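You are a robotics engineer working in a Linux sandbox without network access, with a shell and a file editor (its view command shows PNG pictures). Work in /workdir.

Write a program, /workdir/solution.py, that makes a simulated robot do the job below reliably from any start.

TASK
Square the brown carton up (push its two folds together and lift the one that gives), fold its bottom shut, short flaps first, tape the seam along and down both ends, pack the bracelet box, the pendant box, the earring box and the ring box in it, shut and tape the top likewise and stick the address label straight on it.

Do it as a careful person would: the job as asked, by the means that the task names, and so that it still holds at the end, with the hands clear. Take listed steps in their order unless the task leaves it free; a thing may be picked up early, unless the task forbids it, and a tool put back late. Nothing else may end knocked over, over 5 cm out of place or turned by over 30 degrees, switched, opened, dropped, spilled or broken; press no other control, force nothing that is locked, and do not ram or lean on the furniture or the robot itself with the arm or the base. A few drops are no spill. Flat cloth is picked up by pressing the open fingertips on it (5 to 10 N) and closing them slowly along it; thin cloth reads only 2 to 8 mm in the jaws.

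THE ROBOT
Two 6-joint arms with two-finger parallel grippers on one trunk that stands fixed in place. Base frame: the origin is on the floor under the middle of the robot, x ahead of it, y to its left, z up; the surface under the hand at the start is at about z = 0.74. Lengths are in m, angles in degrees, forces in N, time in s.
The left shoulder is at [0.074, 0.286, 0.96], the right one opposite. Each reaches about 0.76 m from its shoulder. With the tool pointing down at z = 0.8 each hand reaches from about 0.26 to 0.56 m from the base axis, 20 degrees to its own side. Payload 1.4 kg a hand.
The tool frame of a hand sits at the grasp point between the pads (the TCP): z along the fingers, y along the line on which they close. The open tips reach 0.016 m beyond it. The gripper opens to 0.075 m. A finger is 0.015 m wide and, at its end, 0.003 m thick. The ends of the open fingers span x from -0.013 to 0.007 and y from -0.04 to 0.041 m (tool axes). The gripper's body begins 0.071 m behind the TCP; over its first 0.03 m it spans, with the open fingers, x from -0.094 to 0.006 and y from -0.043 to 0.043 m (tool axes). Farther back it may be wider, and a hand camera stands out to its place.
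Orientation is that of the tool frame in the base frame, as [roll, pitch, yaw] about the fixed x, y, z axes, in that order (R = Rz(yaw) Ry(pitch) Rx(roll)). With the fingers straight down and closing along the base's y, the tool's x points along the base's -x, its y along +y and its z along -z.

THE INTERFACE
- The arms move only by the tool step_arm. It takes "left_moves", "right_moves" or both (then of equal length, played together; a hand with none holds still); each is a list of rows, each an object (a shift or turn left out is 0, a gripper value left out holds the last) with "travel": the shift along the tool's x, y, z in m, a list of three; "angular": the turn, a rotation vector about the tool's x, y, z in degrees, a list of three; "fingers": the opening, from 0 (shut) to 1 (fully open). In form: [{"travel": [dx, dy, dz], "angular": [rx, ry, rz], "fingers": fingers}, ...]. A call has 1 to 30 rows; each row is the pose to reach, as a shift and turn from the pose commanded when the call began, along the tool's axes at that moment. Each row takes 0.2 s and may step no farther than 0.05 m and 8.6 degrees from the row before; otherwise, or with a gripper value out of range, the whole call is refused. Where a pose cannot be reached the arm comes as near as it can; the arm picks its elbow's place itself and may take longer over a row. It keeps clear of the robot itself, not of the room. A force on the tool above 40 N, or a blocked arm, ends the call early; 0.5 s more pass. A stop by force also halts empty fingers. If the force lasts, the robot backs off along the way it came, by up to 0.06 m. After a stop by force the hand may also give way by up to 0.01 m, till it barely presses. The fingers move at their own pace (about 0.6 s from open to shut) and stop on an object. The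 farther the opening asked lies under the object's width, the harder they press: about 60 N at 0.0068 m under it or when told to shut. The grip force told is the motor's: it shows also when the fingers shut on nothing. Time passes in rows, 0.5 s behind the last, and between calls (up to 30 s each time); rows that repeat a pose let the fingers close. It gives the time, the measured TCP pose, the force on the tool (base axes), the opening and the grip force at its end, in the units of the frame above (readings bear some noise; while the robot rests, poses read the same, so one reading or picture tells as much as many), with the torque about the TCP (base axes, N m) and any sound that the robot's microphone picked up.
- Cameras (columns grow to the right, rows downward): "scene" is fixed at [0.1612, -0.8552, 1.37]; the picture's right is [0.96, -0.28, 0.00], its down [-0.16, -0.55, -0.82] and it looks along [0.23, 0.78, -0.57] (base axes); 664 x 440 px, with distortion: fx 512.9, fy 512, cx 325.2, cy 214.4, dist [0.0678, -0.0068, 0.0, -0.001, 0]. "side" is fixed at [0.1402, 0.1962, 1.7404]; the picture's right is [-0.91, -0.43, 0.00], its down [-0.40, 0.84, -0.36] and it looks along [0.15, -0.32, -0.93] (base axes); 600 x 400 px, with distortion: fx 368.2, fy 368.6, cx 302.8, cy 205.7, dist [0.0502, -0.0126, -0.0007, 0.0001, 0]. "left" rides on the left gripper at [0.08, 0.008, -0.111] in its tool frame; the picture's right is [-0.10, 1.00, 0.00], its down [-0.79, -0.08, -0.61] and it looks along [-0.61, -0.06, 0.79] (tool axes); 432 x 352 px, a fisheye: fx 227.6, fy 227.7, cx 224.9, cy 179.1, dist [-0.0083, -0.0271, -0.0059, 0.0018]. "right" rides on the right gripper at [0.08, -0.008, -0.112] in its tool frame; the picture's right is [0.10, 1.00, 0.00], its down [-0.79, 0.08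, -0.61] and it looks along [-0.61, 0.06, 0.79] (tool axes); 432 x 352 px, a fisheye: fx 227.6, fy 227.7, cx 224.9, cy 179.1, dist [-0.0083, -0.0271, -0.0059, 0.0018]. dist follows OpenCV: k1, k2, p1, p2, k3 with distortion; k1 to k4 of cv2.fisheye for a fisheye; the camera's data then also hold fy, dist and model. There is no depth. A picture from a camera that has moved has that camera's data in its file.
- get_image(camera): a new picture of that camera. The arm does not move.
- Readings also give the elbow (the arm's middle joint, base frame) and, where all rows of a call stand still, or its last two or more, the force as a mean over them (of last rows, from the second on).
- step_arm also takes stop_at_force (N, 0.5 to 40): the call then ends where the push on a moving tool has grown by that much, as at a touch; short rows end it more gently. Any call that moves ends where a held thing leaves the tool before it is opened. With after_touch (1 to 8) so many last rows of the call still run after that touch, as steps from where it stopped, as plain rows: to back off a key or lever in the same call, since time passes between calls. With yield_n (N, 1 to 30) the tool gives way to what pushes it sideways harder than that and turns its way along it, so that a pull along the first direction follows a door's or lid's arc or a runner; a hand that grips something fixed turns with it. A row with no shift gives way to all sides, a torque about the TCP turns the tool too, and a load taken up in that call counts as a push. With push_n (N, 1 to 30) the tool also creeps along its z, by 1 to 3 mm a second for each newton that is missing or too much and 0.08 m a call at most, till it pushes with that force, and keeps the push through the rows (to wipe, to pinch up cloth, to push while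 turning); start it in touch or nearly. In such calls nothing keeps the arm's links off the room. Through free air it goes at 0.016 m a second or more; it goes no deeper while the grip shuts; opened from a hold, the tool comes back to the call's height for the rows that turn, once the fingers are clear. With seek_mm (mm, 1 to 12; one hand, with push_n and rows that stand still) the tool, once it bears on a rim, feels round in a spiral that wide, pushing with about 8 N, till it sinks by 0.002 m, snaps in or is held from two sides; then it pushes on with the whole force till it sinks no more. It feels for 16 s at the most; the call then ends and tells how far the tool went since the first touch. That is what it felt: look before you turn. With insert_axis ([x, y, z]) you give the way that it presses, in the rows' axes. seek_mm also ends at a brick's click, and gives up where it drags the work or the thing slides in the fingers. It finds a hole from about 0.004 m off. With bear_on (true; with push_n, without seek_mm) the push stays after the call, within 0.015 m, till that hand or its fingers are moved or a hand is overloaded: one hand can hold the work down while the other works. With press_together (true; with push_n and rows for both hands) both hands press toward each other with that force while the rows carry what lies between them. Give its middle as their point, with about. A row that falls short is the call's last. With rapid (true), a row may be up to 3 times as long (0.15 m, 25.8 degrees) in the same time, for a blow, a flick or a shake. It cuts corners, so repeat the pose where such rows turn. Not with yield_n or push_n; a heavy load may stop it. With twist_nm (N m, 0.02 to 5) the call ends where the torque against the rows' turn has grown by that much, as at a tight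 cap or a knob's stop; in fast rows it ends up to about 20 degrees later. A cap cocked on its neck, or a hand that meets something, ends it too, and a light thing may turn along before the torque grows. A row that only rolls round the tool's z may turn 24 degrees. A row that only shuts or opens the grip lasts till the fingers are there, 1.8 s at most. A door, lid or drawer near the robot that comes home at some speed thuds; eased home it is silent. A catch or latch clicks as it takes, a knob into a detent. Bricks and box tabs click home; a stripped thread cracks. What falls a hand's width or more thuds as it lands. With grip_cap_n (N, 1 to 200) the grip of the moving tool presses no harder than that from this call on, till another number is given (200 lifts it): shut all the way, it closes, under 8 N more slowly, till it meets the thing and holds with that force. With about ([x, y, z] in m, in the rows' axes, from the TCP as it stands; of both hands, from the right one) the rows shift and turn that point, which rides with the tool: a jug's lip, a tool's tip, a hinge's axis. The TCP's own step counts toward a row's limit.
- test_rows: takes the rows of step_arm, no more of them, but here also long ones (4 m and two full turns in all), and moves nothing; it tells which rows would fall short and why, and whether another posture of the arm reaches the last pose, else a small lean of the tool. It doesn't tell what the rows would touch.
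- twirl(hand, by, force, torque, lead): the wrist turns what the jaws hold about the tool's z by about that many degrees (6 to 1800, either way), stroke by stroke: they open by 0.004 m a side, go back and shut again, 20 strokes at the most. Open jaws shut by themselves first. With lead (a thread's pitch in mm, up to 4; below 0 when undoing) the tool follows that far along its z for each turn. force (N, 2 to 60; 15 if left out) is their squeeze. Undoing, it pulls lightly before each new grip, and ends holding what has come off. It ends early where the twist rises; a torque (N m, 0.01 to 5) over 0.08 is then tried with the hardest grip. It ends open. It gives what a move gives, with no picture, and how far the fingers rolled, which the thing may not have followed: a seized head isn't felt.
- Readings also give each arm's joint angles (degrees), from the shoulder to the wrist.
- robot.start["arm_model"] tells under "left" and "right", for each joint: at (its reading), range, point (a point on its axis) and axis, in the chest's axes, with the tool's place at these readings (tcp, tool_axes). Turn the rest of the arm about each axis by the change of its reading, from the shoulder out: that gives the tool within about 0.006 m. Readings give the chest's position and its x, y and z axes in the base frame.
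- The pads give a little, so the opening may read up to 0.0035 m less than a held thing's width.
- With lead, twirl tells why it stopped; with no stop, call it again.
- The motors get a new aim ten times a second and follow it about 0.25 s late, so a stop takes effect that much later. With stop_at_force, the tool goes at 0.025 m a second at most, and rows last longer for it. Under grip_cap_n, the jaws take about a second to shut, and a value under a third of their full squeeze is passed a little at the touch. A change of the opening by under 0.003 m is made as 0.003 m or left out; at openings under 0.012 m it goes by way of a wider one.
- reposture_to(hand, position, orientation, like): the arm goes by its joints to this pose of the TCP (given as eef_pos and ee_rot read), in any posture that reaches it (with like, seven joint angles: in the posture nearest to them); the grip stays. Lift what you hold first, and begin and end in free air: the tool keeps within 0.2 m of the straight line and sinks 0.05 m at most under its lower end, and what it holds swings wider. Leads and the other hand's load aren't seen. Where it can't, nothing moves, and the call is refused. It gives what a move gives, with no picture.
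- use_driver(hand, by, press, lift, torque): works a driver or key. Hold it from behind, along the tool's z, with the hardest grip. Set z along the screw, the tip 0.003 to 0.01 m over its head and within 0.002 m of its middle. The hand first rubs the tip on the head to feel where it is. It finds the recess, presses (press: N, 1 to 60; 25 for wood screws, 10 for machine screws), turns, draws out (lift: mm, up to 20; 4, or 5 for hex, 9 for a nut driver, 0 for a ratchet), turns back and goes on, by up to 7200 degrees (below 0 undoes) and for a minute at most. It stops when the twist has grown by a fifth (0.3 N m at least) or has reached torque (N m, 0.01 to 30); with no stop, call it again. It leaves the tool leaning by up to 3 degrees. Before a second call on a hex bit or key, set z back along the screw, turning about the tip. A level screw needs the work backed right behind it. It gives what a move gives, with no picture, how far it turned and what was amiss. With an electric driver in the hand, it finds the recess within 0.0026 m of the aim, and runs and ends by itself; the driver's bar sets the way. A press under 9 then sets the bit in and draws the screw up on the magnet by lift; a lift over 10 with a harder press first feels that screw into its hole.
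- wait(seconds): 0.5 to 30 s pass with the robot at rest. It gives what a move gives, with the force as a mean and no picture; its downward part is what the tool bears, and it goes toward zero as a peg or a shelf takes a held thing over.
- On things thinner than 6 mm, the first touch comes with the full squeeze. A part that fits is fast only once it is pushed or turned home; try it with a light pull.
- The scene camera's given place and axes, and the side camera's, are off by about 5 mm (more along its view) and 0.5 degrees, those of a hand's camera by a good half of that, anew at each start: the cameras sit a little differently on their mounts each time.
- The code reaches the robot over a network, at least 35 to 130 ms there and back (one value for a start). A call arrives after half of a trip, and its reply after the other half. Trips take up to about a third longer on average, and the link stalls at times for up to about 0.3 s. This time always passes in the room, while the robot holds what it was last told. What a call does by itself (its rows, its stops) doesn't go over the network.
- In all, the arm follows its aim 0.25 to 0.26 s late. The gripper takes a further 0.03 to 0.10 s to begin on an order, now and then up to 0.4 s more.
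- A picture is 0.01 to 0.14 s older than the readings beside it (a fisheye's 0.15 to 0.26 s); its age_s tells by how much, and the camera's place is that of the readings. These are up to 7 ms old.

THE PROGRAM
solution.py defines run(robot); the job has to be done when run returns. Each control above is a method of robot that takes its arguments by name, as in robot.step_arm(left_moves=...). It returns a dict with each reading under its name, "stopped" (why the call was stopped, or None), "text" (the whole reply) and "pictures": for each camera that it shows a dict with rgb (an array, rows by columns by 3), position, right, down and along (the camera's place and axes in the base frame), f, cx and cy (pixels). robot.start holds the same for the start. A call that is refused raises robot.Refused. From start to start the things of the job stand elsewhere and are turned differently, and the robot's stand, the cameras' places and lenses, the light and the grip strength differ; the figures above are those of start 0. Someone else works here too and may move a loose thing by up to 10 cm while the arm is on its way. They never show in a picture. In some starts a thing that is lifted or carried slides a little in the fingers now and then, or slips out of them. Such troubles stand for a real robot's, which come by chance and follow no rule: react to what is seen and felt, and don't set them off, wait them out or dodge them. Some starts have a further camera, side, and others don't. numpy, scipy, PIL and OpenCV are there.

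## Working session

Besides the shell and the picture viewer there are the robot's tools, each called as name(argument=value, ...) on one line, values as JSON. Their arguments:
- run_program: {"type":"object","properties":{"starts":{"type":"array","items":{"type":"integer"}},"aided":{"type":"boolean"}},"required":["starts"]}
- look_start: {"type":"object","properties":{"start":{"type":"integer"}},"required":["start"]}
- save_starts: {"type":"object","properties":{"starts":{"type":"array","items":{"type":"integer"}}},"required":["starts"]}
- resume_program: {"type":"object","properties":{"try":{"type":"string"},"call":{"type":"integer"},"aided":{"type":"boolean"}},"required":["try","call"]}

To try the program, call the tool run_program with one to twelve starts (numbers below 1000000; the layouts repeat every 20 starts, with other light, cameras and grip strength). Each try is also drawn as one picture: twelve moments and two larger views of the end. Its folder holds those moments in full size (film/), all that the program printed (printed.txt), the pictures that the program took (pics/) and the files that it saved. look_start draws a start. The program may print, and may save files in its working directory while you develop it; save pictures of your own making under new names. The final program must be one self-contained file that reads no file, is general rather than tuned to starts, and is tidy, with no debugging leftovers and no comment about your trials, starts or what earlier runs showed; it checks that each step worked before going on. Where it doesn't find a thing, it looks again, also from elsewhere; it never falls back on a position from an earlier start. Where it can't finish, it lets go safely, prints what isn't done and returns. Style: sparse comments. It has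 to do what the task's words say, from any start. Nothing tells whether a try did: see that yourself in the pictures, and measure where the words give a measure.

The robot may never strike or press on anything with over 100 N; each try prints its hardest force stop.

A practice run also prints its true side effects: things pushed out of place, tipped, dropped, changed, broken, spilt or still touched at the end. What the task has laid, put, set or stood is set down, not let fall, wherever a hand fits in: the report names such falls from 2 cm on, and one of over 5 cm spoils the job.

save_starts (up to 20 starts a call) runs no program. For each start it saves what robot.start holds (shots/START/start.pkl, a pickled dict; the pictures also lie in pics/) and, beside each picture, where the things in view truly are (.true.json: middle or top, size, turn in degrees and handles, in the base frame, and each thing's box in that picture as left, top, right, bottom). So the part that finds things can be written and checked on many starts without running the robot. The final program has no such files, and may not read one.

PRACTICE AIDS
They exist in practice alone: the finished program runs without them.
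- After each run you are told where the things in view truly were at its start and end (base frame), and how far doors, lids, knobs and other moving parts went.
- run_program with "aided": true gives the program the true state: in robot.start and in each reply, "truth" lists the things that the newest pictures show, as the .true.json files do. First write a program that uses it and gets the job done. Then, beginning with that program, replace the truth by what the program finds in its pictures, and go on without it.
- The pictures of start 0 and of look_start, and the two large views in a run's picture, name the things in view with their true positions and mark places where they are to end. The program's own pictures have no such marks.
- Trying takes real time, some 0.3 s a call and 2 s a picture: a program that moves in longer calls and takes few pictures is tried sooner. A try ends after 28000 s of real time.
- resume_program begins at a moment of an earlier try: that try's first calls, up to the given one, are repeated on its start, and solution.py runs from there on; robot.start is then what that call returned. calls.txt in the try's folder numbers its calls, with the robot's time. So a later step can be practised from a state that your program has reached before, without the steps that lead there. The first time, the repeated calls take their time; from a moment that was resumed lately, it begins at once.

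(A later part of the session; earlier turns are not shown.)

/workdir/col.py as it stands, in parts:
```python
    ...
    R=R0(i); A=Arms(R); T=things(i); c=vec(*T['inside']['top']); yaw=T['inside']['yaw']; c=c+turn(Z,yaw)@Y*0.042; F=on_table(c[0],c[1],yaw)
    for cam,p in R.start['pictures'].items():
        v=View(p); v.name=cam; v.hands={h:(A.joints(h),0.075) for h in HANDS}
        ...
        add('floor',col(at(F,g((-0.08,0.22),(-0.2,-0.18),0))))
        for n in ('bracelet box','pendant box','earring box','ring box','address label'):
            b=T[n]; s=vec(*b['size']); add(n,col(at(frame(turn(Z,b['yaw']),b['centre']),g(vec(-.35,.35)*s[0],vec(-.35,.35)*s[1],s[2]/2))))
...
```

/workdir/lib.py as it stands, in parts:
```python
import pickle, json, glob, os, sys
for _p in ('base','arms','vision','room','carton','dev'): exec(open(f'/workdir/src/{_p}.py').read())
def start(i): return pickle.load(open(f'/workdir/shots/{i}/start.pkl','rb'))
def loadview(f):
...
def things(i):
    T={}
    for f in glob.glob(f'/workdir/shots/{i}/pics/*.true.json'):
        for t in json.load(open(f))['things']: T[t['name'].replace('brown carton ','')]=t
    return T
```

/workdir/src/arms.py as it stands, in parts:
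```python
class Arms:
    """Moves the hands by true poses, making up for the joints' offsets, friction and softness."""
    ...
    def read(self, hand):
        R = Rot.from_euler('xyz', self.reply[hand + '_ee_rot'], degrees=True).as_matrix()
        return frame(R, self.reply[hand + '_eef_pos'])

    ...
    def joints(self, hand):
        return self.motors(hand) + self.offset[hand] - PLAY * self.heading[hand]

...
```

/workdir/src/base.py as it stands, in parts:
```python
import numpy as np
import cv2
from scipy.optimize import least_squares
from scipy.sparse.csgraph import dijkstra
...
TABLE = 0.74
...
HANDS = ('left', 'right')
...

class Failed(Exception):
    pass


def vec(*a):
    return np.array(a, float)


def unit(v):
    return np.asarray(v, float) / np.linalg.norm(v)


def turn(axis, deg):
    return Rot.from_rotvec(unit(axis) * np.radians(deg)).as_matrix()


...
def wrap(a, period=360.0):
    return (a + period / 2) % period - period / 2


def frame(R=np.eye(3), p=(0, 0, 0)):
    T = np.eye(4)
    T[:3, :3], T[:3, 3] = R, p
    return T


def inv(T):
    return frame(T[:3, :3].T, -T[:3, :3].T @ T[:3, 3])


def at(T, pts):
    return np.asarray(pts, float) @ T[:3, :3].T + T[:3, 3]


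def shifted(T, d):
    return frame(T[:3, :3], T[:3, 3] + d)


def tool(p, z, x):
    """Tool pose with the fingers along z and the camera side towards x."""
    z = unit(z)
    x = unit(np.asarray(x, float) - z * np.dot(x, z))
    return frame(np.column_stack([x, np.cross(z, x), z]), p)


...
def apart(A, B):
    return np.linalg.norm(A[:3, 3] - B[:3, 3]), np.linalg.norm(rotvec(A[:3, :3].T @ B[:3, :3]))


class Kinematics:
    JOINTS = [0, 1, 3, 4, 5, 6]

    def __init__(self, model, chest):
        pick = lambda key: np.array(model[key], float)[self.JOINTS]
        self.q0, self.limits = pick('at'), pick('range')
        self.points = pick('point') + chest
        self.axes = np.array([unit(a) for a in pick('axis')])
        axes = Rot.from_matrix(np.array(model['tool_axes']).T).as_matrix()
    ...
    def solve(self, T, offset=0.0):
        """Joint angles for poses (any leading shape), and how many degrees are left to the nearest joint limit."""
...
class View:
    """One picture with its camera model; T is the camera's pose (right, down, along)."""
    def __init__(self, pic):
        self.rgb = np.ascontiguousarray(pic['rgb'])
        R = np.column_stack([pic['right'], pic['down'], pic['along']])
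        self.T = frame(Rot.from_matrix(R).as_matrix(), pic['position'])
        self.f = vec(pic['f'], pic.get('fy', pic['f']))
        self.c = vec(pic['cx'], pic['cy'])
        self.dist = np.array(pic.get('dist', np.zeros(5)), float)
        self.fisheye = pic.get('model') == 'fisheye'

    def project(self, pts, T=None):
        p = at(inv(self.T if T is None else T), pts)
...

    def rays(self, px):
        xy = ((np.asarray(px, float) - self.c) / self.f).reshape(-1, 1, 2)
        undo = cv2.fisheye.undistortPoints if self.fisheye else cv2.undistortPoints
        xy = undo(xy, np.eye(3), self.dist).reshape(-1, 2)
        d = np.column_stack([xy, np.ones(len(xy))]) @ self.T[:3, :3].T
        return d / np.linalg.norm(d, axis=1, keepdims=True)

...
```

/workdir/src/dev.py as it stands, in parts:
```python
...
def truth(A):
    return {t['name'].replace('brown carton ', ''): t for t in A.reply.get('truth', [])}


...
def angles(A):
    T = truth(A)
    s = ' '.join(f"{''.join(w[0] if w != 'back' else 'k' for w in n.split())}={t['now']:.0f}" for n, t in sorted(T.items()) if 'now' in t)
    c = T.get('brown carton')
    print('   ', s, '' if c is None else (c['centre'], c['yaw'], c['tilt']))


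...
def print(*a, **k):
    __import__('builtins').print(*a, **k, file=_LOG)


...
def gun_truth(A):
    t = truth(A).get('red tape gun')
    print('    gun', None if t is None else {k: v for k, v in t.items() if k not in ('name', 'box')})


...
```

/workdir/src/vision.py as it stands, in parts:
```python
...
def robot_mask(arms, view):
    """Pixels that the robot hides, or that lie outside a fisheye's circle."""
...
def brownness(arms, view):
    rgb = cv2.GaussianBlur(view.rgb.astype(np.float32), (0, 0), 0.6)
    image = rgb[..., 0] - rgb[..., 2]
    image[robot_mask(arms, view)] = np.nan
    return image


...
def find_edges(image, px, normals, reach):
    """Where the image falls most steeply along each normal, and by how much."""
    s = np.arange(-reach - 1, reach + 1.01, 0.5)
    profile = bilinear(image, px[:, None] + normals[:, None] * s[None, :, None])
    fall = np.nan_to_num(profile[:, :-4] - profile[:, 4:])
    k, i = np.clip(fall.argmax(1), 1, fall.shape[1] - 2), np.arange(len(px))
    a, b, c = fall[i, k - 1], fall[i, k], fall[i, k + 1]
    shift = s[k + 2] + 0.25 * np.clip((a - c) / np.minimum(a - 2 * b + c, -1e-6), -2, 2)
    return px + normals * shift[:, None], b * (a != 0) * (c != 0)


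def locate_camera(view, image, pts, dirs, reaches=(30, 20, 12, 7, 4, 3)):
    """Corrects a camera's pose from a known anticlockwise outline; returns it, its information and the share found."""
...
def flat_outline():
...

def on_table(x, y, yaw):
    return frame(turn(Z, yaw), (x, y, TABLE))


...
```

```bash
cd /workdir && cp -r src src_old && grep "carton c" runs/071*/log.txt | sed -n '14,22p' | cut -c1-120; grep -E "TEXT" runs/059*/log.txt | cut -c1-150 | sed -n '1,4p;18,24p'
cat > src/things.py <<'E'
LONG, WIDE, FLAP, BOARD = 0.2, 0.14, 0.0715, 0.0035
HALF = vec(0.1035, 0.1195, 0.0735)
HIGH, LOW, FLOOR = 0.1675, 0.0995, 0.0075
BOXES = {'bracelet box': (0.12, 0.042, 0.026), 'pendant box': (0.08, 0.056, 0.03),
         'earring box': (0.066, 0.052, 0.028), 'ring box': (0.05, 0.05, 0.038)}
TINTS = {'carton': lambda u, v, l: np.minimum(2 * u + 0.1, -v) / 0.25,
         'tape gun': lambda u, v, l: u / 0.35,
         'bracelet box': lambda u, v, l: (-u - 0.7 * np.abs(v)) / 0.2 * (l > -1.1),
         'pendant box': lambda u, v, l: (v - np.maximum(u, 0) - 0.03) / 0.15 * (l > -1.1),
         'earring box': lambda u, v, l: (l - 0.05) / 0.3 * (np.hypot(u, v) < 0.25),
         'ring box': lambda u, v, l: (u + 1.5 * np.minimum(v, 0)) / 0.35,
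         'label': lambda u, v, l: (l + 0.1) / 0.4 * (np.hypot(u, v) < 0.25),
         'table': lambda u, v, l: np.minimum(2 - np.hypot(u, v) / 0.09, 5 - np.abs(l + 0.2) / 0.1)}


def plates(skew=90.0, mouth=(0, 0, 0, 0), foot=(0, 0, 0, 0)):
    """Pose and size of each wall and its two flaps, seen from the wall that lies on the table; the mouth is towards -y."""
    parts, corner = [], vec(-LONG / 2, 0, BOARD)
    for k in range(4):
        length, half = ((LONG, 0.048), (WIDE, 0.044))[k % 2]
        R = turn(Y, -(skew * (k % 2) + 180 * (k // 2)))
        wall = frame(R, corner + R @ vec(length / 2, 0, -BOARD / 2))
        corner = corner + R[:, 0] * length
        parts.append((wall, vec(length, 2 * half, BOARD)))
        for side, folds in ((-1, mouth), (1, foot)):
            crease = frame(turn(X, side * folds[k]), (0, side * half, 0))
            parts.append((wall @ crease @ frame(p=(0, side * FLAP / 2, 0)), vec(length - 0.005, FLAP, BOARD)))
    return parts


class Thing:
    """Something made of blocks (pose, size), whose shape may depend on settings that are known to within spread."""
    spread, period = (), 360

    def __init__(self, name, T, settings=()):
        self.name, self.T, self.settings = name, T, vec(*settings)

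    def moved(self, T, settings=None):
        thing = copy(self)
        thing.T, thing.settings = T, self.settings if settings is None else vec(*settings)
        return thing

    def corners(self):
        return np.vstack([at(P, cuboid(size)) for P, size in self.shape(*self.settings)])

    def bulk(self):
        """The blocks that the arms have to keep off."""
        return [around(self.T, np.vstack([self.corners(), (0, 0, 0)]))]


class Lying(Thing):
    """The carton, flat or opened, on one of its long walls."""
    spread = (10,)

    def __init__(self, T, skew, taped=False):
        super().__init__('carton', T, [skew])
        self.taped = taped

    def shape(self, skew):
        return plates(skew, foot=[90 * self.taped] * 4)


class Standing(Thing):
    """The carton, mouth up, on its open lower flaps (HIGH) or on its taped bottom (LOW)."""
    spread = (3, 4, 4, 4, 4)

    def __init__(self, T, height, folds=(0, 0, 0, 0)):
        super().__init__('carton', T, [90, *folds])
        self.height = height

    def shape(self, skew, *folds):
        middle = vec(0, 0, BOARD) + turn(Y, -skew) @ X * WIDE / 2
        upright = frame(turn(X, -90), (0, 0, self.height - 0.048)) @ frame(p=-middle)
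        return [(upright @ P, size) for P, size in plates(skew, folds, [90 * (self.height == LOW)] * 4)]

    @property
    def mouth(self):
        return self.T @ frame(p=self.height * Z)

    @property
    def folds(self):
        return self.settings[1:]

    def folded(self, angles):
        return self.moved(self.T, [self.settings[0]] + [angles.get(k, a) for k, a in enumerate(self.folds)])


class Box(Thing):
    period = 180

    def __init__(self, name, T, size):
        super().__init__(name, T)
        self.size = vec(*size)

    def shape(self):
        shown = 0.002 if self.name == 'earring box' else self.size[2]  # its sides look like the table
        return [(frame(p=(0, 0, self.size[2] - shown / 2)), vec(*self.size[:2], shown))]


class Gun(Thing):
    def shape(self):
        roll = [(frame(turn(Z, a), (0.033, 0.0075, 0.029)), vec(0.109, 0.0292, 0.048)) for a in range(0, 180, 30)]
        return roll + [(frame(p=(-0.093, -0.018, 0.029)), vec(0.12, 0.022, 0.03))]

    def bulk(self):
        spans = [((-0.153, -0.02), (-0.03, -0.006), (0, 0.046)), ((-0.022, 0.088), (-0.048, 0.063), (0, 0.058)),
                 ((0.088, 0.154), (-0.063, 0), (0, 0.058))]
        return [around(self.T, block(*span)) for span in spans]


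class Label(Thing):
    """The address label, its x from the end that hangs over the feeder to the one that sticks on it."""

    def __init__(self, T, height=0.075):
        super().__init__('label', T)
        self.height = height

    def shape(self):
        return [(frame(p=(0, 0, self.height - 0.0005)), vec(0.1, 0.06, 0.001))]

    def bulk(self):
        return [solid(self.T @ frame(p=(0.033, 0, 0.0375)), 0.118, 0.12, 0.075)]
E
cat > src/seeing.py <<'E'
GRID = np.stack(np.meshgrid(np.arange(0.1, 0.76, 0.01), np.arange(-0.66, 0.42, 0.01), TABLE, indexing='ij'), -1)[:, :, 0]


def pixels(image, px):
    """Nearest pixels; those outside the picture count as hidden."""
    u, v = (np.clip(np.round(px[..., i]), 0, image.shape[1 - i] - 1).astype(int) for i in (0, 1))
    return image[v, u]


def colours(view, hidden, table):
    """Redness, blueness and lightness of each pixel against the table's, and the table's colour in this picture."""
    r, g, b = np.log(cv2.GaussianBlur(view.rgb.astype(np.float32), (0, 0), 0.7) + 8).transpose(2, 0, 1)
    image = np.dstack([r - g, b - g, g])
    image[hidden] = image[[0, -1]] = image[:, [0, -1]] = np.nan
    seen = pixels(image, view.project(GRID[18:50, 14:92].reshape(-1, 3)))
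    for _ in range(4):
        alike = seen[np.hypot(*(seen - table)[:, :2].T) < 0.09]
        if len(alike) > 60:
            table = np.median(alike, axis=0)
    return image - table.astype(np.float32), table


def tint(view, name):
    """How much (0 to 1) each pixel has the colour of the named thing; NaN where the robot is in the way."""
    if name not in view.tints:
        view.tints[name] = np.clip(TINTS[name](*view.colours.transpose(2, 0, 1)), 0, 1).astype(np.float32)
    return view.tints[name]


def tint_at(views, name, pts):
    """The mean tint, over views and the last axis of some points; hidden ones count for little."""
    values = np.concatenate([pixels(tint(view, name), view.project(pts)) for view in views], -1)
    return np.nansum(values, -1) / (np.isfinite(values).sum(-1) + 0.2 * pts.shape[-2])


def hits(eye, pts, solids):
    """Whether the rays from eye through some points meet any of some blocks."""
    met = np.zeros(pts.shape[:-1], bool)
    for T, half in solids:
        origin, ray = at(T, eye), (pts - eye) @ T[:3, :3].T + 1e-12
        a, b = (-half - origin) / ray, (half - origin) / ray
        met |= np.minimum(a, b).max(-1).clip(0) < np.maximum(a, b).min(-1)
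    return met


class Outline:
    """Points along the edges of a thing's blocks."""

    def __init__(self, thing, inset=0.0):
        parts, rows = thing.shape(*thing.settings), []
        step = np.clip(np.ptp(thing.corners(), axis=0).max() / 25, 0.004, 0.01)
        for i, (_, size) in enumerate(parts):
            for axis in np.flatnonzero(size > step):
                ticks, n = [(-0.5, 0.5)] * 3, int(size[axis] / step)
                ticks[axis] = (np.arange(n) + 0.5) / n - 0.5
                rows += [(i, axis, *p) for p in block(*ticks) * np.maximum(size - 2 * inset, 0)]
        rows = np.array(rows)
        self.owner, self.axis, self.local = rows[:, 0].astype(int), rows[:, 1].astype(int), rows[:, 2:]

    def placed(self, thing):
        """The points, their edges' directions and the blocks, for the thing as it lies."""
        parts = [(thing.T @ P, size) for P, size in thing.shape(*thing.settings)]
        poses = np.array([P for P, _ in parts])
        pts = carried(poses[self.owner], self.local[:, None])[:, 0]
        return pts, poses[self.owner, :3, self.axis], [solid(P, *size) for P, size in parts]


def contour(view, pts, dirs, solids, others):
    """Which edge points lie on the silhouette, clear of other things, and their outward normals in the picture."""
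    eye = view.T[:3, 3]
    aside = np.cross(pts - eye, dirs)
    aside /= np.linalg.norm(aside, axis=1, keepdims=True) + 1e-12
    inside = hits(eye, pts + aside * vec(-0.006, -0.0008, 0.0008, 0.006)[:, None, None], solids).astype(int)
    outward = vec(1, 1, -1, -1) @ inside / 2
    keep = np.flatnonzero(np.abs(outward) == 1)
    keep = keep[~hits(eye, pts[keep], [(T, half + 0.004) for T, half in others])]
    px = view.project(pts[keep])
    along = view.project(pts[keep] + 0.001 * dirs[keep]) - px
    normals = along[:, ::-1] * (-1, 1) / (np.linalg.norm(along, axis=1, keepdims=True) + 1e-12)
    out = view.project(pts[keep] + 0.001 * (outward[:, None] * aside)[keep]) - px
    return keep, normals * np.sign((normals * out).sum(1, keepdims=True))


def fit(thing, views, others, pivot=None):
    """The thing shifted and turned in the xy plane of pivot, and set, so that its silhouettes match the pictures.

    It is given a share, of the edges that were found, and a doubt (m) about its place."""
    pivot = thing.T if pivot is None else pivot
    outline, spread = Outline(thing), vec(0.03, 0.03, 20, *thing.spread)
    n = len(spread)

    def varied(x):
        d = x[:n] * spread
        return thing.moved(pivot @ frame(turn(Z, d[2]), (d[0], d[1], 0)) @ inv(pivot) @ thing.T, thing.settings + d[3:])

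    x = np.zeros(n + 2 * len(views))
    for reach in (0.022, 0.014, 0.008, 0.005, 0.004):
        pts, dirs, solids = outline.placed(varied(x))
        nudged = np.array([outline.placed(varied(x + 0.02 * e))[0] for e in np.eye(n, len(x))])
        rows = [np.zeros((0, len(x) + 3))]
        for j, view in enumerate(views):
            keep, normals = contour(view, pts, dirs, solids, others)
            image, px = tint(view, thing.name), view.project(pts[keep])
            shown = np.isfinite([pixels(image, px + s * normals) for s in (-4, 0, 4)]).all(0)
            if shown.sum() < 6:
                continue
            keep, normals, px = keep[shown], normals[shown], px[shown]
            scale = view.f[0] / np.median(np.linalg.norm(pts[keep] - view.T[:3, 3], axis=1))
            slack, own = view.doubt * np.hypot(0.001 * scale, 0.003 * view.f[0]), slice(n + 2 * j, n + 2 * j + 2)
            J = np.zeros((len(keep), len(x)))
            J[:, :n], J[:, own] = ((view.project(nudged[:, keep]) - px) * normals).sum(-1).T / 0.02, slack * normals
            px = px + slack * x[own]
            found, strength = find_edges(image, px, normals, max(3, round(reach * scale)))
            noise = max(0.8, 0.001 * scale)
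            weight = (strength > 0.18) * min(1, 30 / len(keep))
            rows.append(np.column_stack([J / noise, ((found - px) * normals).sum(1) / noise, weight, strength > 0.18]))
        rows = np.vstack(rows)
        J, (miss, weight, strong), step = rows[:, :-3], rows[:, -3:].T, np.zeros(len(x))
        for width in np.geomspace(500 * reach, max(1.2, 120 * reach), 5):
            weighted = J.T * weight / (1 + ((miss - J @ step) / width) ** 2)
            information = weighted @ J + np.eye(len(x))
            step = np.linalg.solve(information, weighted @ miss - x)
        x = x + step
    found = varied(x)
    found.share = strong @ (np.abs(miss - J @ step) < 2) / (len(miss) + 6) - 0.01 * np.mean(x ** 2)
    lever = np.ptp(thing.corners(), axis=0).max() / 2
    found.doubt = np.sqrt(np.diag(np.linalg.inv(information))[:3] @ (spread[:3] * (1, 1, np.radians(lever))) ** 2)
    return found


def hunt(thing, views, spots, turns, count=3):
    """The likeliest few poses of a thing, of those at some spots and turns, by its colour there and round it."""
    inner = Outline(thing, 0.007).placed(thing.moved(np.eye(4)))[0]
    inner = inner[np.random.default_rng(0).permutation(len(inner))[:32]]
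    low, high = thing.corners().min(0) - 0.014, thing.corners().max(0) + 0.014
    outer = block(*np.linspace(low[:2], high[:2], 5).T, (low[2] + 0.014,))
    outer = outer[((outer[:, :2] == low[:2]) | (outer[:, :2] == high[:2])).any(1)]
    core = tint_at(views, thing.name, spots[:, None] + block((-0.008, 0.008), (-0.008, 0.008), (inner[:, 2].mean(),)))
    spots = spots[core >= 0.6 * core.max()]
    spots = spots[::1 + len(spots) // 500]
    poses = np.array([[frame(turn(Z, yaw_of(thing.T) + a)) for a in turns]] * len(spots))
    poses[..., :3, 3] = spots[:, None]
    poses = poses.reshape(-1, 4, 4)
    scores = tint_at(views, thing.name, carried(poses, inner)) - 0.8 * tint_at(views, thing.name, carried(poses, outer))
    likely = []
    for _ in range(count):
        T = poses[scores.argmax()]
        likely.append(thing.moved(T))
        near = np.linalg.norm(poses[:, :3, 3] - T[:3, 3], axis=1) < 0.035
        scores[near & (np.abs(poses[:, :3, 0] @ T[:3, 0]) > 0.85)] = -1
    return likely
E
python3 - <<'E'
import re
s=open('/workdir/src/base.py').read()
s=s.replace("import numpy as np\nimport cv2\n","from copy import copy\n\nimport cv2\nimport numpy as np\n")
s=s.replace('''def turn(axis, deg):
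    return Rot.from_rotvec(unit(axis) * np.radians(deg)).as_matrix()
''','''def turn(axis, deg):
    return cv2.Rodrigues(unit(axis) * np.radians(deg))[0]
''')
s=s.replace('''class Kinematics:''','''def close(A, B, metres, degrees):
    return (apart(A, B) < vec(metres, degrees)).all()


def on_table(x, y, yaw):
    return frame(turn(Z, yaw), (x, y, TABLE))


def yaw_of(T):
    return np.degrees(np.arctan2(T[1, 0], T[0, 0]))


def fingertip(S, p, z, x):
    """As tool, in the axes of S, for the ends of the fingers."""
    T = S @ tool(p, z, x)
    return shifted(T, -0.016 * T[:3, 2])


def carried(T, pts):
    return pts @ np.swapaxes(T[..., :3, :3], -1, -2) + T[..., None, :3, 3]


def block(x, y, z):
    return np.array([(a, b, c) for a in x for b in y for c in z], float)


def cuboid(size):
    return block(*np.outer(size, (-0.5, 0.5)))


def skin(pieces, step=0.02):
    """Points along the edges of convex pieces with eight corners."""
    pts = []
    for piece in pieces:
        for i, p in enumerate(piece):
            for j in (i ^ 1, i ^ 2, i ^ 4):
                if i < j:
                    pts += list(np.linspace(p, piece[j], 2 + int(np.linalg.norm(piece[j] - p) / step)))
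    pts = np.array(pts)
    return pts[np.unique(np.round(pts / (0.5 * step)), axis=0, return_index=True)[1]]


def solid(T, *size):
    return inv(T), vec(*size) / 2


def around(T, pts):
    """The block in the axes of T that holds some points given in them."""
    return solid(T @ frame(p=(pts.min(0) + pts.max(0)) / 2), *np.ptp(pts, axis=0))


def gap_to(pts, solids):
    """Signed distance from points (any leading shape) to the nearest of some blocks."""
    gap = np.full(pts.shape[:-1], 1.0)
    for T, half in solids:
        d = np.abs(at(T, pts)) - half
        gap = np.minimum(gap, np.sqrt((np.maximum(d, 0) ** 2).sum(-1)) + np.minimum(d.max(-1), 0))
    return gap


class Kinematics:''')
s=re.sub(r'def down\(p, yaw=0.0\):\n.*\n\n\n','',s)
s=s[:s.index("\n    def rays(")]
s=s.replace("        self.fisheye = pic.get('model') == 'fisheye'\n","        self.fisheye = pic.get('model') == 'fisheye'\n        self.tints, self.doubt = {}, 1.5\n")
s=s.replace('''class Failed(Exception):
    pass
''','''class Failed(Exception):
    pass


def require(condition, trouble):
    if not condition:
        raise Failed(trouble)
''')
open('/workdir/src/base.py','w').write(s)
v=open('/workdir/src/vision.py').read()
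for name in ('block','on_table','yaw_of'):
    v=re.sub(r'def %s\(.*\n.*\n\n\n'%name,'',v)
v=v.replace("    fall = np.nan_to_num(profile[:, :-4] - profile[:, 4:])\n    k, i = np.clip(fall.argmax(1), 1, fall.shape[1] - 2), np.arange(len(px))",
"    fall = np.nan_to_num(profile[:, :-4] - profile[:, 4:])\n    k, i = np.clip((fall * (1 - 0.3 * (s[2:-2] / reach) ** 2)).argmax(1), 1, fall.shape[1] - 2), np.arange(len(px))")
open('/workdir/src/vision.py','w').write(v)
E
cat > t.py <<'E'
import pickle, json, glob, time, sys
for _p in ('base','arms','vision','things','seeing'): exec(open(f'/workdir/src/{_p}.py').read())
np.set_printoptions(precision=3,suppress=True,linewidth=200)
def start(i): return pickle.load(open(f'/workdir/shots/{i}/start.pkl','rb'))
def things(i):
    T={}
    for f in glob.glob(f'/workdir/shots/{i}/pics/*.true.json'):
        for t in json.load(open(f))['things']: T[t['name'].replace('brown carton ','')]=t
    return T
out={}; ims=[]
for i in range(20):
    class R0: start=start(i); Refused=Exception
    A=Arms(R0); T=things(i); views=[]; t0=time.time()
    for n,p in R0.start['pictures'].items():
        v=View(p); v.name=n; v.hands={h:(A.joints(h),A.width(h)) for h in HANDS}
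        v.colours,tb=colours(v,robot_mask(A,v),vec(-0.01,-0.09,4.8)); v.doubt=15 if n in HANDS else 3; views.append(v)
    spots=GRID[10:60:].reshape(-1,3)
    c=vec(*T['inside']['top']); yaw=T['inside']['yaw']; c=c+turn(Z,yaw)@Y*0.042; F0=on_table(c[0],c[1],yaw)
    f=max((fit(g,views,[]) for g in hunt(Lying(on_table(0,0,-90),2),views,spots,range(-45,46,10))),key=lambda f:f.share)
    s=f"{i} {len(views)} flat {f.share:.2f} d{f.doubt*1e3:.0f} e{np.round(apart(f.T,F0)*vec(1e3,1))} sk{f.settings[0]:.0f} {time.time()-t0:.1f}s"
    pts,dirs=flat_outline()
    for v in views:
        Tc,info,share=locate_camera(v,brownness(A,v),at(F0,pts),dirs@F0[:3,:3].T)
        if share>0.4: v.T=Tc; v.doubt=2
    room={'carton':Lying(F0,2)}
    for th in [Gun('tape gun',on_table(0,0,0)),Label(on_table(0,0,0))]+[Box(n,on_table(0,0,0),z) for n,z in BOXES.items()]:
        others=[b for t in room.values() for b in t.bulk()]; t0=time.time()
        sp=spots[gap_to(spots+0.003*Z,others)>0.01]
        turns=range(-60,61,15) if th.name=='label' else range(0,th.period,15)
        f=max((fit(g,views,others) for g in hunt(th,views,sp,turns)),key=lambda f:f.share); room[th.name]=f
        t=T.get({'label':'address label','tape gun':'red tape gun'}.get(th.name,th.name))
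        s+=f" | {th.name[:3]} {f.share:.2f} d{f.doubt*1e3:.0f} "
        if t: s+=f"e{np.linalg.norm(f.T[:2,3]-t['centre'][:2])*1e3:.0f},{wrap(yaw_of(f.T)-t['yaw'],90):.0f}"
        else: s+=f"{f.T[:2,3]},{yaw_of(f.T):.0f}"
    print(s); out[i]={n:t.T for n,t in room.items()}
    m=tint_at(views,'table',GRID[:,:,None]); out[i]['table']=m; ims.append(cv2.resize((m[::-1,::-1]*255).astype(np.uint8),None,fx=2.5,fy=2.5,interpolation=0))
pickle.dump(out,open('layouts.pkl','wb'))
cv2.imwrite('v/a.png',np.vstack([np.hstack(ims[r:r+5]) for r in range(0,20,5)]))
E
timeout 500 python3 t.py
```

```text
    carton c[ 0.387 -0.224  0.814] rpy[ -0.1   0.  -42.4] skew 87 bot[90.1, 89.8, 90.2, 89.8] top[nan, -0.0, 1.1, nan] n
    carton c[ 0.387 -0.224  0.814] rpy[ -0.1   0.  -42.4] skew 87 bot[90.1, 89.8, 90.2, 89.8] top[nan, -0.0, 1.1, nan] n
    carton c[ 0.387 -0.224  0.814] rpy[ -0.1   0.  -42.4] skew 87 bot[90.1, 89.8, 90.2, 89.8] top[nan, -0.0, 1.1, nan] n
    carton c[ 0.387 -0.224  0.814] rpy[ -0.1  -0.  -42.5] skew 87 bot[90.1, 89.8, 90.2, 89.8] top[nan, nan, 1.1, nan] n9
    carton c[ 0.387 -0.224  0.814] rpy[ -0.    0.1 -42.3] skew 87 bot[90.1, nan, 90.2, 89.8] top[1.3, -0.0, 1.1, -0.0] n
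    carton c[ 0.385 -0.229  0.82 ] rpy[  8.8   0.2 -40.7] skew 87 bot[90.1, nan, 90.1, 89.8] top[1.2, -0.0, -6.1, -0.0] 
    carton c[ 0.406 -0.144  0.795] rpy[ 88.5   1.  -65.4] skew 87 bot[90.1, nan, 90.1, 89.8] top[1.2, -0.0, -1.4, -0.0] 
    carton c[ 0.41  -0.146  0.79 ] rpy[ 89.9   0.  -64.9] skew 87 bot[90.1, nan, 90.1, 89.8] top[1.2, -0.0, -0.3, -0.0] 
    carton c[ 0.41  -0.146  0.79 ] rpy[ 90.    0.1 -64.9] skew 87 bot[nan, 89.8, 90.1, nan] top[1.2, -0.0, -0.3, nan] n8
   TEXT 239 heard: rip
   TEXT 242 heard: rip
   TEXT 249 heard: rip
   TEXT 252 heard: rip
   TEXT 290 heard: snap
0 4 flat 0.90 d2 e[8. 0.] sk5 0.6s | tap 0.75 d3 [ 0.385 -0.5  ],10 | lab 0.96 d4 e3,1 | bra 0.82 d4 e5,1 | pen 0.59 d3 e18,-0 | ear 0.98 d3 e1,0 | rin 0.92 d3 e5,-1
1 4 flat 0.95 d2 e[5. 0.] sk0 0.6s | tap 0.73 d4 [ 0.49  -0.424],15 | lab 0.91 d4 e6,0 | bra 0.87 d8 e4,-0 | pen 0.68 d3 e8,-0 | ear 0.97 d4 e1,-1 | rin 0.93 d3 e8,-1
2 4 flat 0.86 d3 e[11.  0.] sk-1 0.5s | tap 0.71 d4 [ 0.366 -0.453],14 | lab 0.93 d3 e2,1 | bra 0.88 d3 e3,-0 | pen 0.64 d3 e8,-0 | ear 0.97 d3 e2,-0 | rin 0.91 d3 e1,-1
3 4 flat 0.73 d4 e[18.  0.] sk2 0.6s | tap 0.58 d4 [ 0.486 -0.51 ],141 | lab 0.73 d5 e13,-0 | bra 0.86 d4 e5,1 | pen 0.59 d4 e5,-1 | ear 0.75 d4 e4,-0 | rin 0.83 d3 e11,1
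4 4 flat 0.69 d5 e[23.  1.] sk-1 0.6s | tap 0.77 d4 [ 0.442 -0.489],-7 | lab 0.98 d4 e3,1 | bra 0.73 d5 e4,-1 | pen 0.80 d6 e27,-1 | ear 0.97 d4 e4,0 | rin 0.96 d4 e0,1
5 4 flat 0.89 d2 e[9. 0.] sk2 0.5s | tap 0.78 d3 [ 0.551 -0.491],7 | lab 0.90 d4 e4,-1 | bra 0.85 d6 e1,-0 | pen 0.74 d4 e12,0 | ear 0.97 d3 e2,0 | rin 0.91 d3 e3,0
6 4 flat 0.82 d2 e[6. 0.] sk-0 0.6s | tap 0.81 d3 [ 0.499 -0.369],4 | lab 0.91 d4 e2,-1 | bra 0.89 d4 e4,-0 | pen 0.78 d3 e3,0 | ear 0.97 d4 e1,-1 | rin 0.92 d3 e4,1
7 4 flat 0.86 d3 e[7. 0.] sk1 0.6s | tap 0.66 d4 [ 0.471 -0.461],141 | lab 0.93 d4 e1,-1 | bra 0.94 d4 e3,0 | pen 0.82 d3 e12,0 | ear 0.92 d3 e5,-1 | rin 0.91 d3 e4,0
8 4 flat 0.83 d4 e[11.  1.] sk-1 0.5s | tap 0.73 d4 [ 0.448 -0.519],5 | lab 0.95 d6 e2,1 | bra 0.95 d4 e3,0 | pen 0.53 d4 e435,-0 | ear 0.97 d3 e3,0 | rin 0.97 d4 e4,-1
9 4 flat 0.86 d3 e[13.  0.] sk6 0.6s | tap 0.63 d4 [ 0.426 -0.429],96 | lab 0.90 d3 e2,-1 | bra 0.92 d4 e3,-1 | pen 0.59 d4 e13,-1 | ear 0.98 d4 e4,-1 | rin 0.90 d3 e6,-3
10 4 flat 0.80 d3 e[12.  0.] sk2 0.6s | tap 0.59 d3 [ 0.488 -0.549],157 | lab 0.97 d3 e5,1 | bra 0.92 d4 e2,0 | pen 0.61 d3 e1,1 | ear 0.96 d3 e2,-0 | rin 0.94 d3 e1,0
11 4 flat 0.89 d4 e[24.  1.] sk2 0.5s | tap 0.83 d4 [ 0.447 -0.517],6 | lab 0.98 d5 e5,0 | bra 0.84 d5 e13,0 | pen 0.70 d5 e6,0 | ear 0.97 d5 e6,1 | rin 0.94 d4 e3,2
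12 4 flat 0.70 d3 e[8. 1.] sk2 0.5s | tap 0.66 d5 [ 0.477 -0.33 ],-109 | lab 0.86 d4 e15,2 | bra 0.91 d4 e3,1 | pen 0.72 d4 e5,-1 | ear 0.89 d4 e9,-0 | rin 0.87 d3 e4,-0
13 4 flat 0.76 d4 e[10.  1.] sk5 0.5s | tap 0.78 d4 [ 0.352 -0.423],4 | lab 0.96 d3 e3,-0 | bra 0.91 d5 e3,0 | pen 0.79 d3 e5,-1 | ear 0.98 d3 e4,1 | rin 0.94 d3 e5,1
14 4 flat 0.77 d4 e[13.  0.] sk2 0.6s | tap 0.73 d4 [ 0.453 -0.551],-10 | lab 0.88 d5 e3,-2 | bra 0.74 d4 e3,-0 | pen 0.68 d5 e4,0 | ear 0.98 d5 e4,-1 | rin 0.91 d4 e3,-1
15 4 flat 0.94 d3 e[12.  0.] sk3 0.6s | tap 0.73 d4 [ 0.394 -0.422],20 | lab 0.96 d3 e2,-0 | bra 0.91 d4 e3,-0 | pen 0.69 d4 e1,-1 | ear 0.98 d3 e3,0 | rin 0.95 d4 e4,-2
16 4 flat 0.87 d2 e[13.  0.] sk2 0.6s | tap 0.62 d4 [ 0.407 -0.531],23 | lab 0.95 d3 e4,0 | bra 0.83 d3 e4,-0 | pen 0.83 d3 e8,1 | ear 0.98 d3 e4,-0 | rin 0.91 d3 e6,0
17 4 flat 0.85 d4 e[10.  0.] sk1 0.6s | tap 0.56 d5 [ 0.574 -0.473],161 | lab 0.91 d8 e6,0 | bra 0.79 d5 e6,-0 | pen 0.52 d8 e361,-34 | ear 0.97 d4 e4,-0 | rin 0.95 d4 e5,-1
18 4 flat 0.82 d2 e[6. 0.] sk3 0.6s | tap 0.70 d3 [ 0.442 -0.336],5 | lab 0.76 d8 e6,7 | bra 0.88 d4 e3,-0 | pen 0.62 d3 e6,1 | ear 0.97 d3 e0,0 | rin 0.96 d4 e3,-0
19 4 flat 0.96 d4 e[9. 0.] sk4 0.5s | tap 0.81 d5 [ 0.496 -0.451],5 | lab 0.98 d7 e3,0 | bra 0.89 d5 e4,0 | pen 0.69 d4 e10,0 | ear 0.97 d5 e6,-0 | rin 0.94 d4 e6,-1
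```

```bash
cd /workdir && sed -i 's/HIGH, LOW, FLOOR = 0.1675, 0.0995, 0.0075/HIGH, LOW, FLOOR = 0.1675, 0.098, 0.0075/' src/things.py && cp v/a.png v/map.png && cat > t2.py <<'E'
exec(open('t.py').read().split('out={}')[0])
L=pickle.load(open('layouts.pkl','rb'))
rows=[]
for i,name,cams in ((0,'pendant box',('left','scene')),(8,'pendant box',('left','side')),(17,'pendant box',('left','scene')),(4,'pendant box',('left','side')),(3,'tape gun',('right','scene')),(12,'tape gun',('right','side'))):
    class R0: start=start(i); Refused=Exception
    A=Arms(R0); row=[]
    c=vec(*things(i)[name]['centre']) if name!='tape gun' else L[i][name][:3,3]
    for n in cams:
        v=View(R0.start['pictures'][n]); v.name=n; v.hands={h:(A.joints(h),A.width(h)) for h in HANDS}
        v.colours,tb=colours(v,robot_mask(A,v),vec(-0.01,-0.09,4.8))
        p=v.project(c); r=60 if name!='tape gun' else 130
        g=np.stack(np.meshgrid(np.linspace(-r,r,240),np.linspace(-r,r,240)),-1)+p
        t=np.nan_to_num(pixels(tint(v,name),g),nan=0.3)
        row+=[pixels(v.rgb,g)[...,::-1],np.dstack([t*255]*3).astype(np.uint8)]
    rows.append(np.hstack(row))
im=np.vstack(rows); cv2.imwrite('v/b.png',np.hstack([im[:720],im[720:]])); 
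a=cv2.imread('v/b.png'); m=cv2.imread('v/map.png'); m=np.pad(m,((0,0),(0,a.shape[1]-m.shape[1]),(0,0))); cv2.imwrite('v/a.png',cv2.resize(np.vstack([a,m]),None,fx=0.8,fy=0.8,interpolation=cv2.INTER_AREA))
E
python3 t2.py
```

```text
(no output)
```

View /workdir/v/a.png

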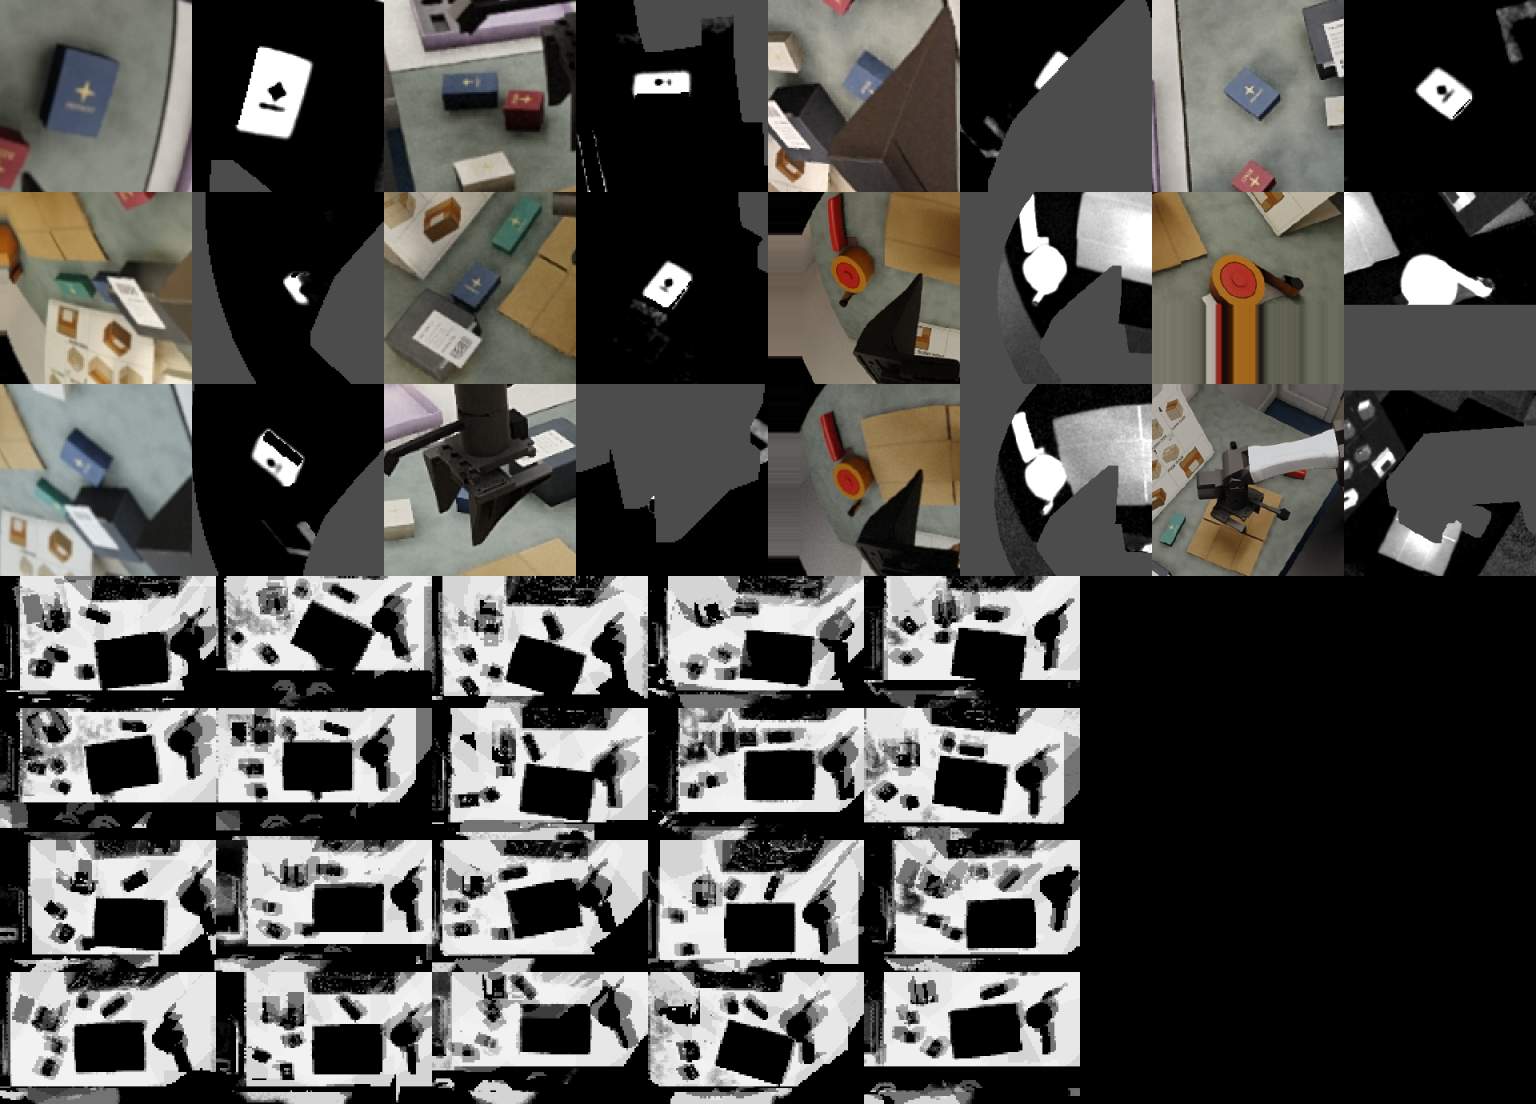

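```bash
cd /workdir && python3 - <<'E'
s=open('src/things.py').read()
s=s.replace("(v - np.maximum(u, 0) - 0.03) / 0.15 * (l > -1.1)","(v - np.maximum(u, 0) - 0.04) / 0.13")
s=s.replace("(-u - 0.7 * np.abs(v)) / 0.2 * (l > -1.1)","(-u - 0.7 * np.abs(v)) / 0.2")
s=s.replace("lambda u, v, l: u / 0.35,","lambda u, v, l: (u - 0.15) / 0.3,")
s=s.replace("""        return roll + [(frame(p=(-0.093, -0.018, 0.029)), vec(0.12, 0.022, 0.03))]""",
"""        handle = frame(p=(-0.093, -0.018, 0.029)), vec(0.12, 0.022, 0.03)
        return roll + [handle]""")
open('src/things.py','w').write(s)
s=open('src/seeing.py').read()
s=s.replace("    inner = inner[np.random.default_rng(0).permutation(len(inner))[:32]]\n",
"    inner = inner[np.unique(np.round(inner / (0.012, 0.012, 0.1)), axis=0, return_index=True)[1]]\n    inner = inner[np.random.default_rng(0).permutation(len(inner))[:40]]\n")
s=s.replace("block((-0.008, 0.008), (-0.008, 0.008), (inner[:, 2].mean(),))","block((-0.013, 0.013), (-0.013, 0.013), (inner[:, 2].mean(),))")
s=s.replace("""        likely.append(thing.moved(T))
        near""","""        likely.append(thing.moved(T))
        likely[-1].look = scores.max()
        near""")
open('src/seeing.py','w').write(s)
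t=open('t.py').read()
t=t.replace("f=max((fit(g,views,others) for g in hunt(th,views,sp,turns)),key=lambda f:f.share); room[th.name]=f","fs=[fit(g,views,others) for g in hunt(th,views,sp,turns)]; f=max(fs,key=lambda f:f.share+f.look); room[th.name]=f")
t=t.replace('''s+=f" | {th.name[:3]} {f.share:.2f} d{f.doubt*1e3:.0f} "''','''s+=f" | {th.name[:3]} {f.share:.2f}/{f.look:.2f} "''')
t=t.replace('''s=f"{i} {len(views)} flat {f.share:.2f} d{f.doubt*1e3:.0f} e{np.round(apart(f.T,F0)*vec(1e3,1))} sk{f.settings[0]:.0f} {time.time()-t0:.1f}s"''','''s=f"{i} flat {f.share:.2f}/{f.look:.2f}"''')
t=t.replace("room={'carton':Lying(F0,2)}","room={'carton':Lying(F0,2)}; m=tint_at(views,'table',GRID[:,:,None])")
open('t.py','w').write(t)
E
timeout 500 python3 t.py
```

```text
0 flat 0.90/0.67 | tap 0.59/0.70 [ 0.386 -0.504],10 | lab 0.96/0.61 e3,1 | bra 0.92/0.78 e4,1 | pen 0.79/0.81 e8,0 | ear 0.98/0.86 e1,0 | rin 0.94/0.75 e5,-0
1 flat 0.95/0.79 | tap 0.80/0.74 [ 0.493 -0.429],15 | lab 0.90/0.71 e5,0 | bra 0.91/0.69 e5,-0 | pen 0.91/0.76 e5,0 | ear 0.97/0.77 e1,-1 | rin 0.93/0.79 e8,-1
2 flat 0.86/0.67 | tap 0.70/0.76 [ 0.367 -0.459],14 | lab 0.93/0.79 e2,1 | bra 0.97/0.73 e3,0 | pen 0.89/0.78 e4,-0 | ear 0.97/0.71 e2,-0 | rin 0.94/0.74 e1,-1
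3 flat 0.74/0.61 | tap 0.63/0.54 [ 0.425 -0.505],2 | lab 0.73/0.54 e14,-0 | bra 0.94/0.59 e3,1 | pen 0.69/0.59 e10,-1 | ear 0.75/0.68 e4,-0 | rin 0.73/0.63 e6,2
4 flat 0.74/0.64 | tap 0.81/0.78 [ 0.445 -0.493],-8 | lab 0.98/0.85 e3,1 | bra 0.96/0.68 e7,-1 | pen 0.95/0.85 e6,0 | ear 0.96/0.90 e8,0 | rin 0.96/0.75 e0,1
5 flat 0.89/0.75 | tap 0.74/0.73 [ 0.553 -0.492],7 | lab 0.90/0.79 e4,-1 | bra 0.96/0.77 e8,-0 | pen 0.84/0.70 e9,0 | ear 0.97/0.65 e2,0 | rin 0.92/0.82 e3,-0
6 flat 0.81/0.72 | tap 0.82/0.75 [ 0.501 -0.371],5 | lab 0.90/0.79 e2,-1 | bra 0.94/0.84 e3,-0 | pen 0.92/0.67 e7,-0 | ear 0.97/0.91 e1,-1 | rin 0.91/0.75 e4,0
7 flat 0.85/0.69 | tap 0.79/0.75 [ 0.409 -0.456],3 | lab 0.93/0.64 e1,-1 | bra 0.96/0.71 e3,0 | pen 0.96/0.81 e8,0 | ear 0.92/0.84 e5,-1 | rin 0.91/0.82 e4,0
8 flat 0.81/0.60 | tap 0.83/0.72 [ 0.452 -0.52 ],5 | lab 0.95/0.91 e2,1 | bra 0.98/0.70 e3,0 | pen 0.52/0.64 e430,-0 | ear 0.97/0.89 e3,0 | rin 0.97/0.80 e4,-1
9 flat 0.86/0.78 | tap 0.83/0.79 [ 0.383 -0.404],-2 | lab 0.90/0.80 e2,-1 | bra 0.97/0.80 e3,-1 | pen 0.88/0.74 e11,-2 | ear 0.98/0.86 e4,-1 | rin 0.89/0.78 e6,-2
10 flat 0.80/0.61 | tap 0.72/0.70 [ 0.428 -0.561],18 | lab 0.97/0.87 e5,1 | bra 0.96/0.73 e5,-0 | pen 0.87/0.75 e5,1 | ear 0.96/0.80 e2,-0 | rin 0.94/0.81 e1,0
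11 flat 0.90/0.60 | tap 0.82/0.80 [ 0.449 -0.517],6 | lab 0.98/0.70 e5,0 | bra 0.97/0.62 e6,0 | pen 0.84/0.65 e5,1 | ear 0.97/0.60 e7,1 | rin 0.94/0.74 e3,2
12 flat 0.70/0.59 | tap 0.65/0.67 [ 0.443 -0.38 ],17 | lab 0.86/0.61 e15,2 | bra 0.96/0.74 e5,1 | pen 0.82/0.72 e8,0 | ear 0.89/0.70 e9,-0 | rin 0.87/0.67 e4,-0
13 flat 0.80/0.70 | tap 0.70/0.74 [ 0.355 -0.425],4 | lab 0.96/0.87 e3,-0 | bra 0.95/0.78 e5,0 | pen 0.92/0.71 e11,-1 | ear 0.98/0.83 e4,1 | rin 0.94/0.77 e5,1
14 flat 0.77/0.79 | tap 0.79/0.77 [ 0.457 -0.55 ],-10 | lab 0.88/0.63 e3,-2 | bra 0.88/0.60 e5,-0 | pen 0.89/0.76 e6,1 | ear 0.98/0.65 e4,-1 | rin 0.91/0.79 e3,-1
15 flat 0.94/0.83 | tap 0.75/0.74 [ 0.393 -0.426],21 | lab 0.96/0.75 e2,-0 | bra 0.97/0.76 e5,0 | pen 0.92/0.68 e4,-1 | ear 0.98/0.92 e3,0 | rin 0.95/0.75 e4,-1
16 flat 0.88/0.80 | tap 0.72/0.72 [ 0.404 -0.524],5 | lab 0.96/0.81 e4,0 | bra 0.93/0.75 e7,-0 | pen 0.89/0.89 e2,-0 | ear 0.98/0.85 e4,-0 | rin 0.91/0.80 e6,0
17 flat 0.93/0.59 | tap 0.76/0.68 [ 0.513 -0.49 ],20 | lab 0.91/0.62 e6,0 | bra 0.84/0.53 e6,-1 | pen 0.77/0.59 e10,-1 | ear 0.87/0.63 e4,-0 | rin 0.95/0.61 e5,-1
18 flat 0.82/0.65 | tap 0.73/0.73 [ 0.444 -0.336],5 | lab 0.75/0.58 e7,8 | bra 0.94/0.79 e5,0 | pen 0.87/0.73 e6,-0 | ear 0.97/0.85 e0,0 | rin 0.96/0.80 e3,0
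19 flat 0.96/0.79 | tap 0.83/0.80 [ 0.497 -0.451],5 | lab 0.98/0.86 e3,0 | bra 0.97/0.79 e8,0 | pen 0.91/0.74 e7,-0 | ear 0.97/0.81 e6,-0 | rin 0.94/0.72 e6,-1
```

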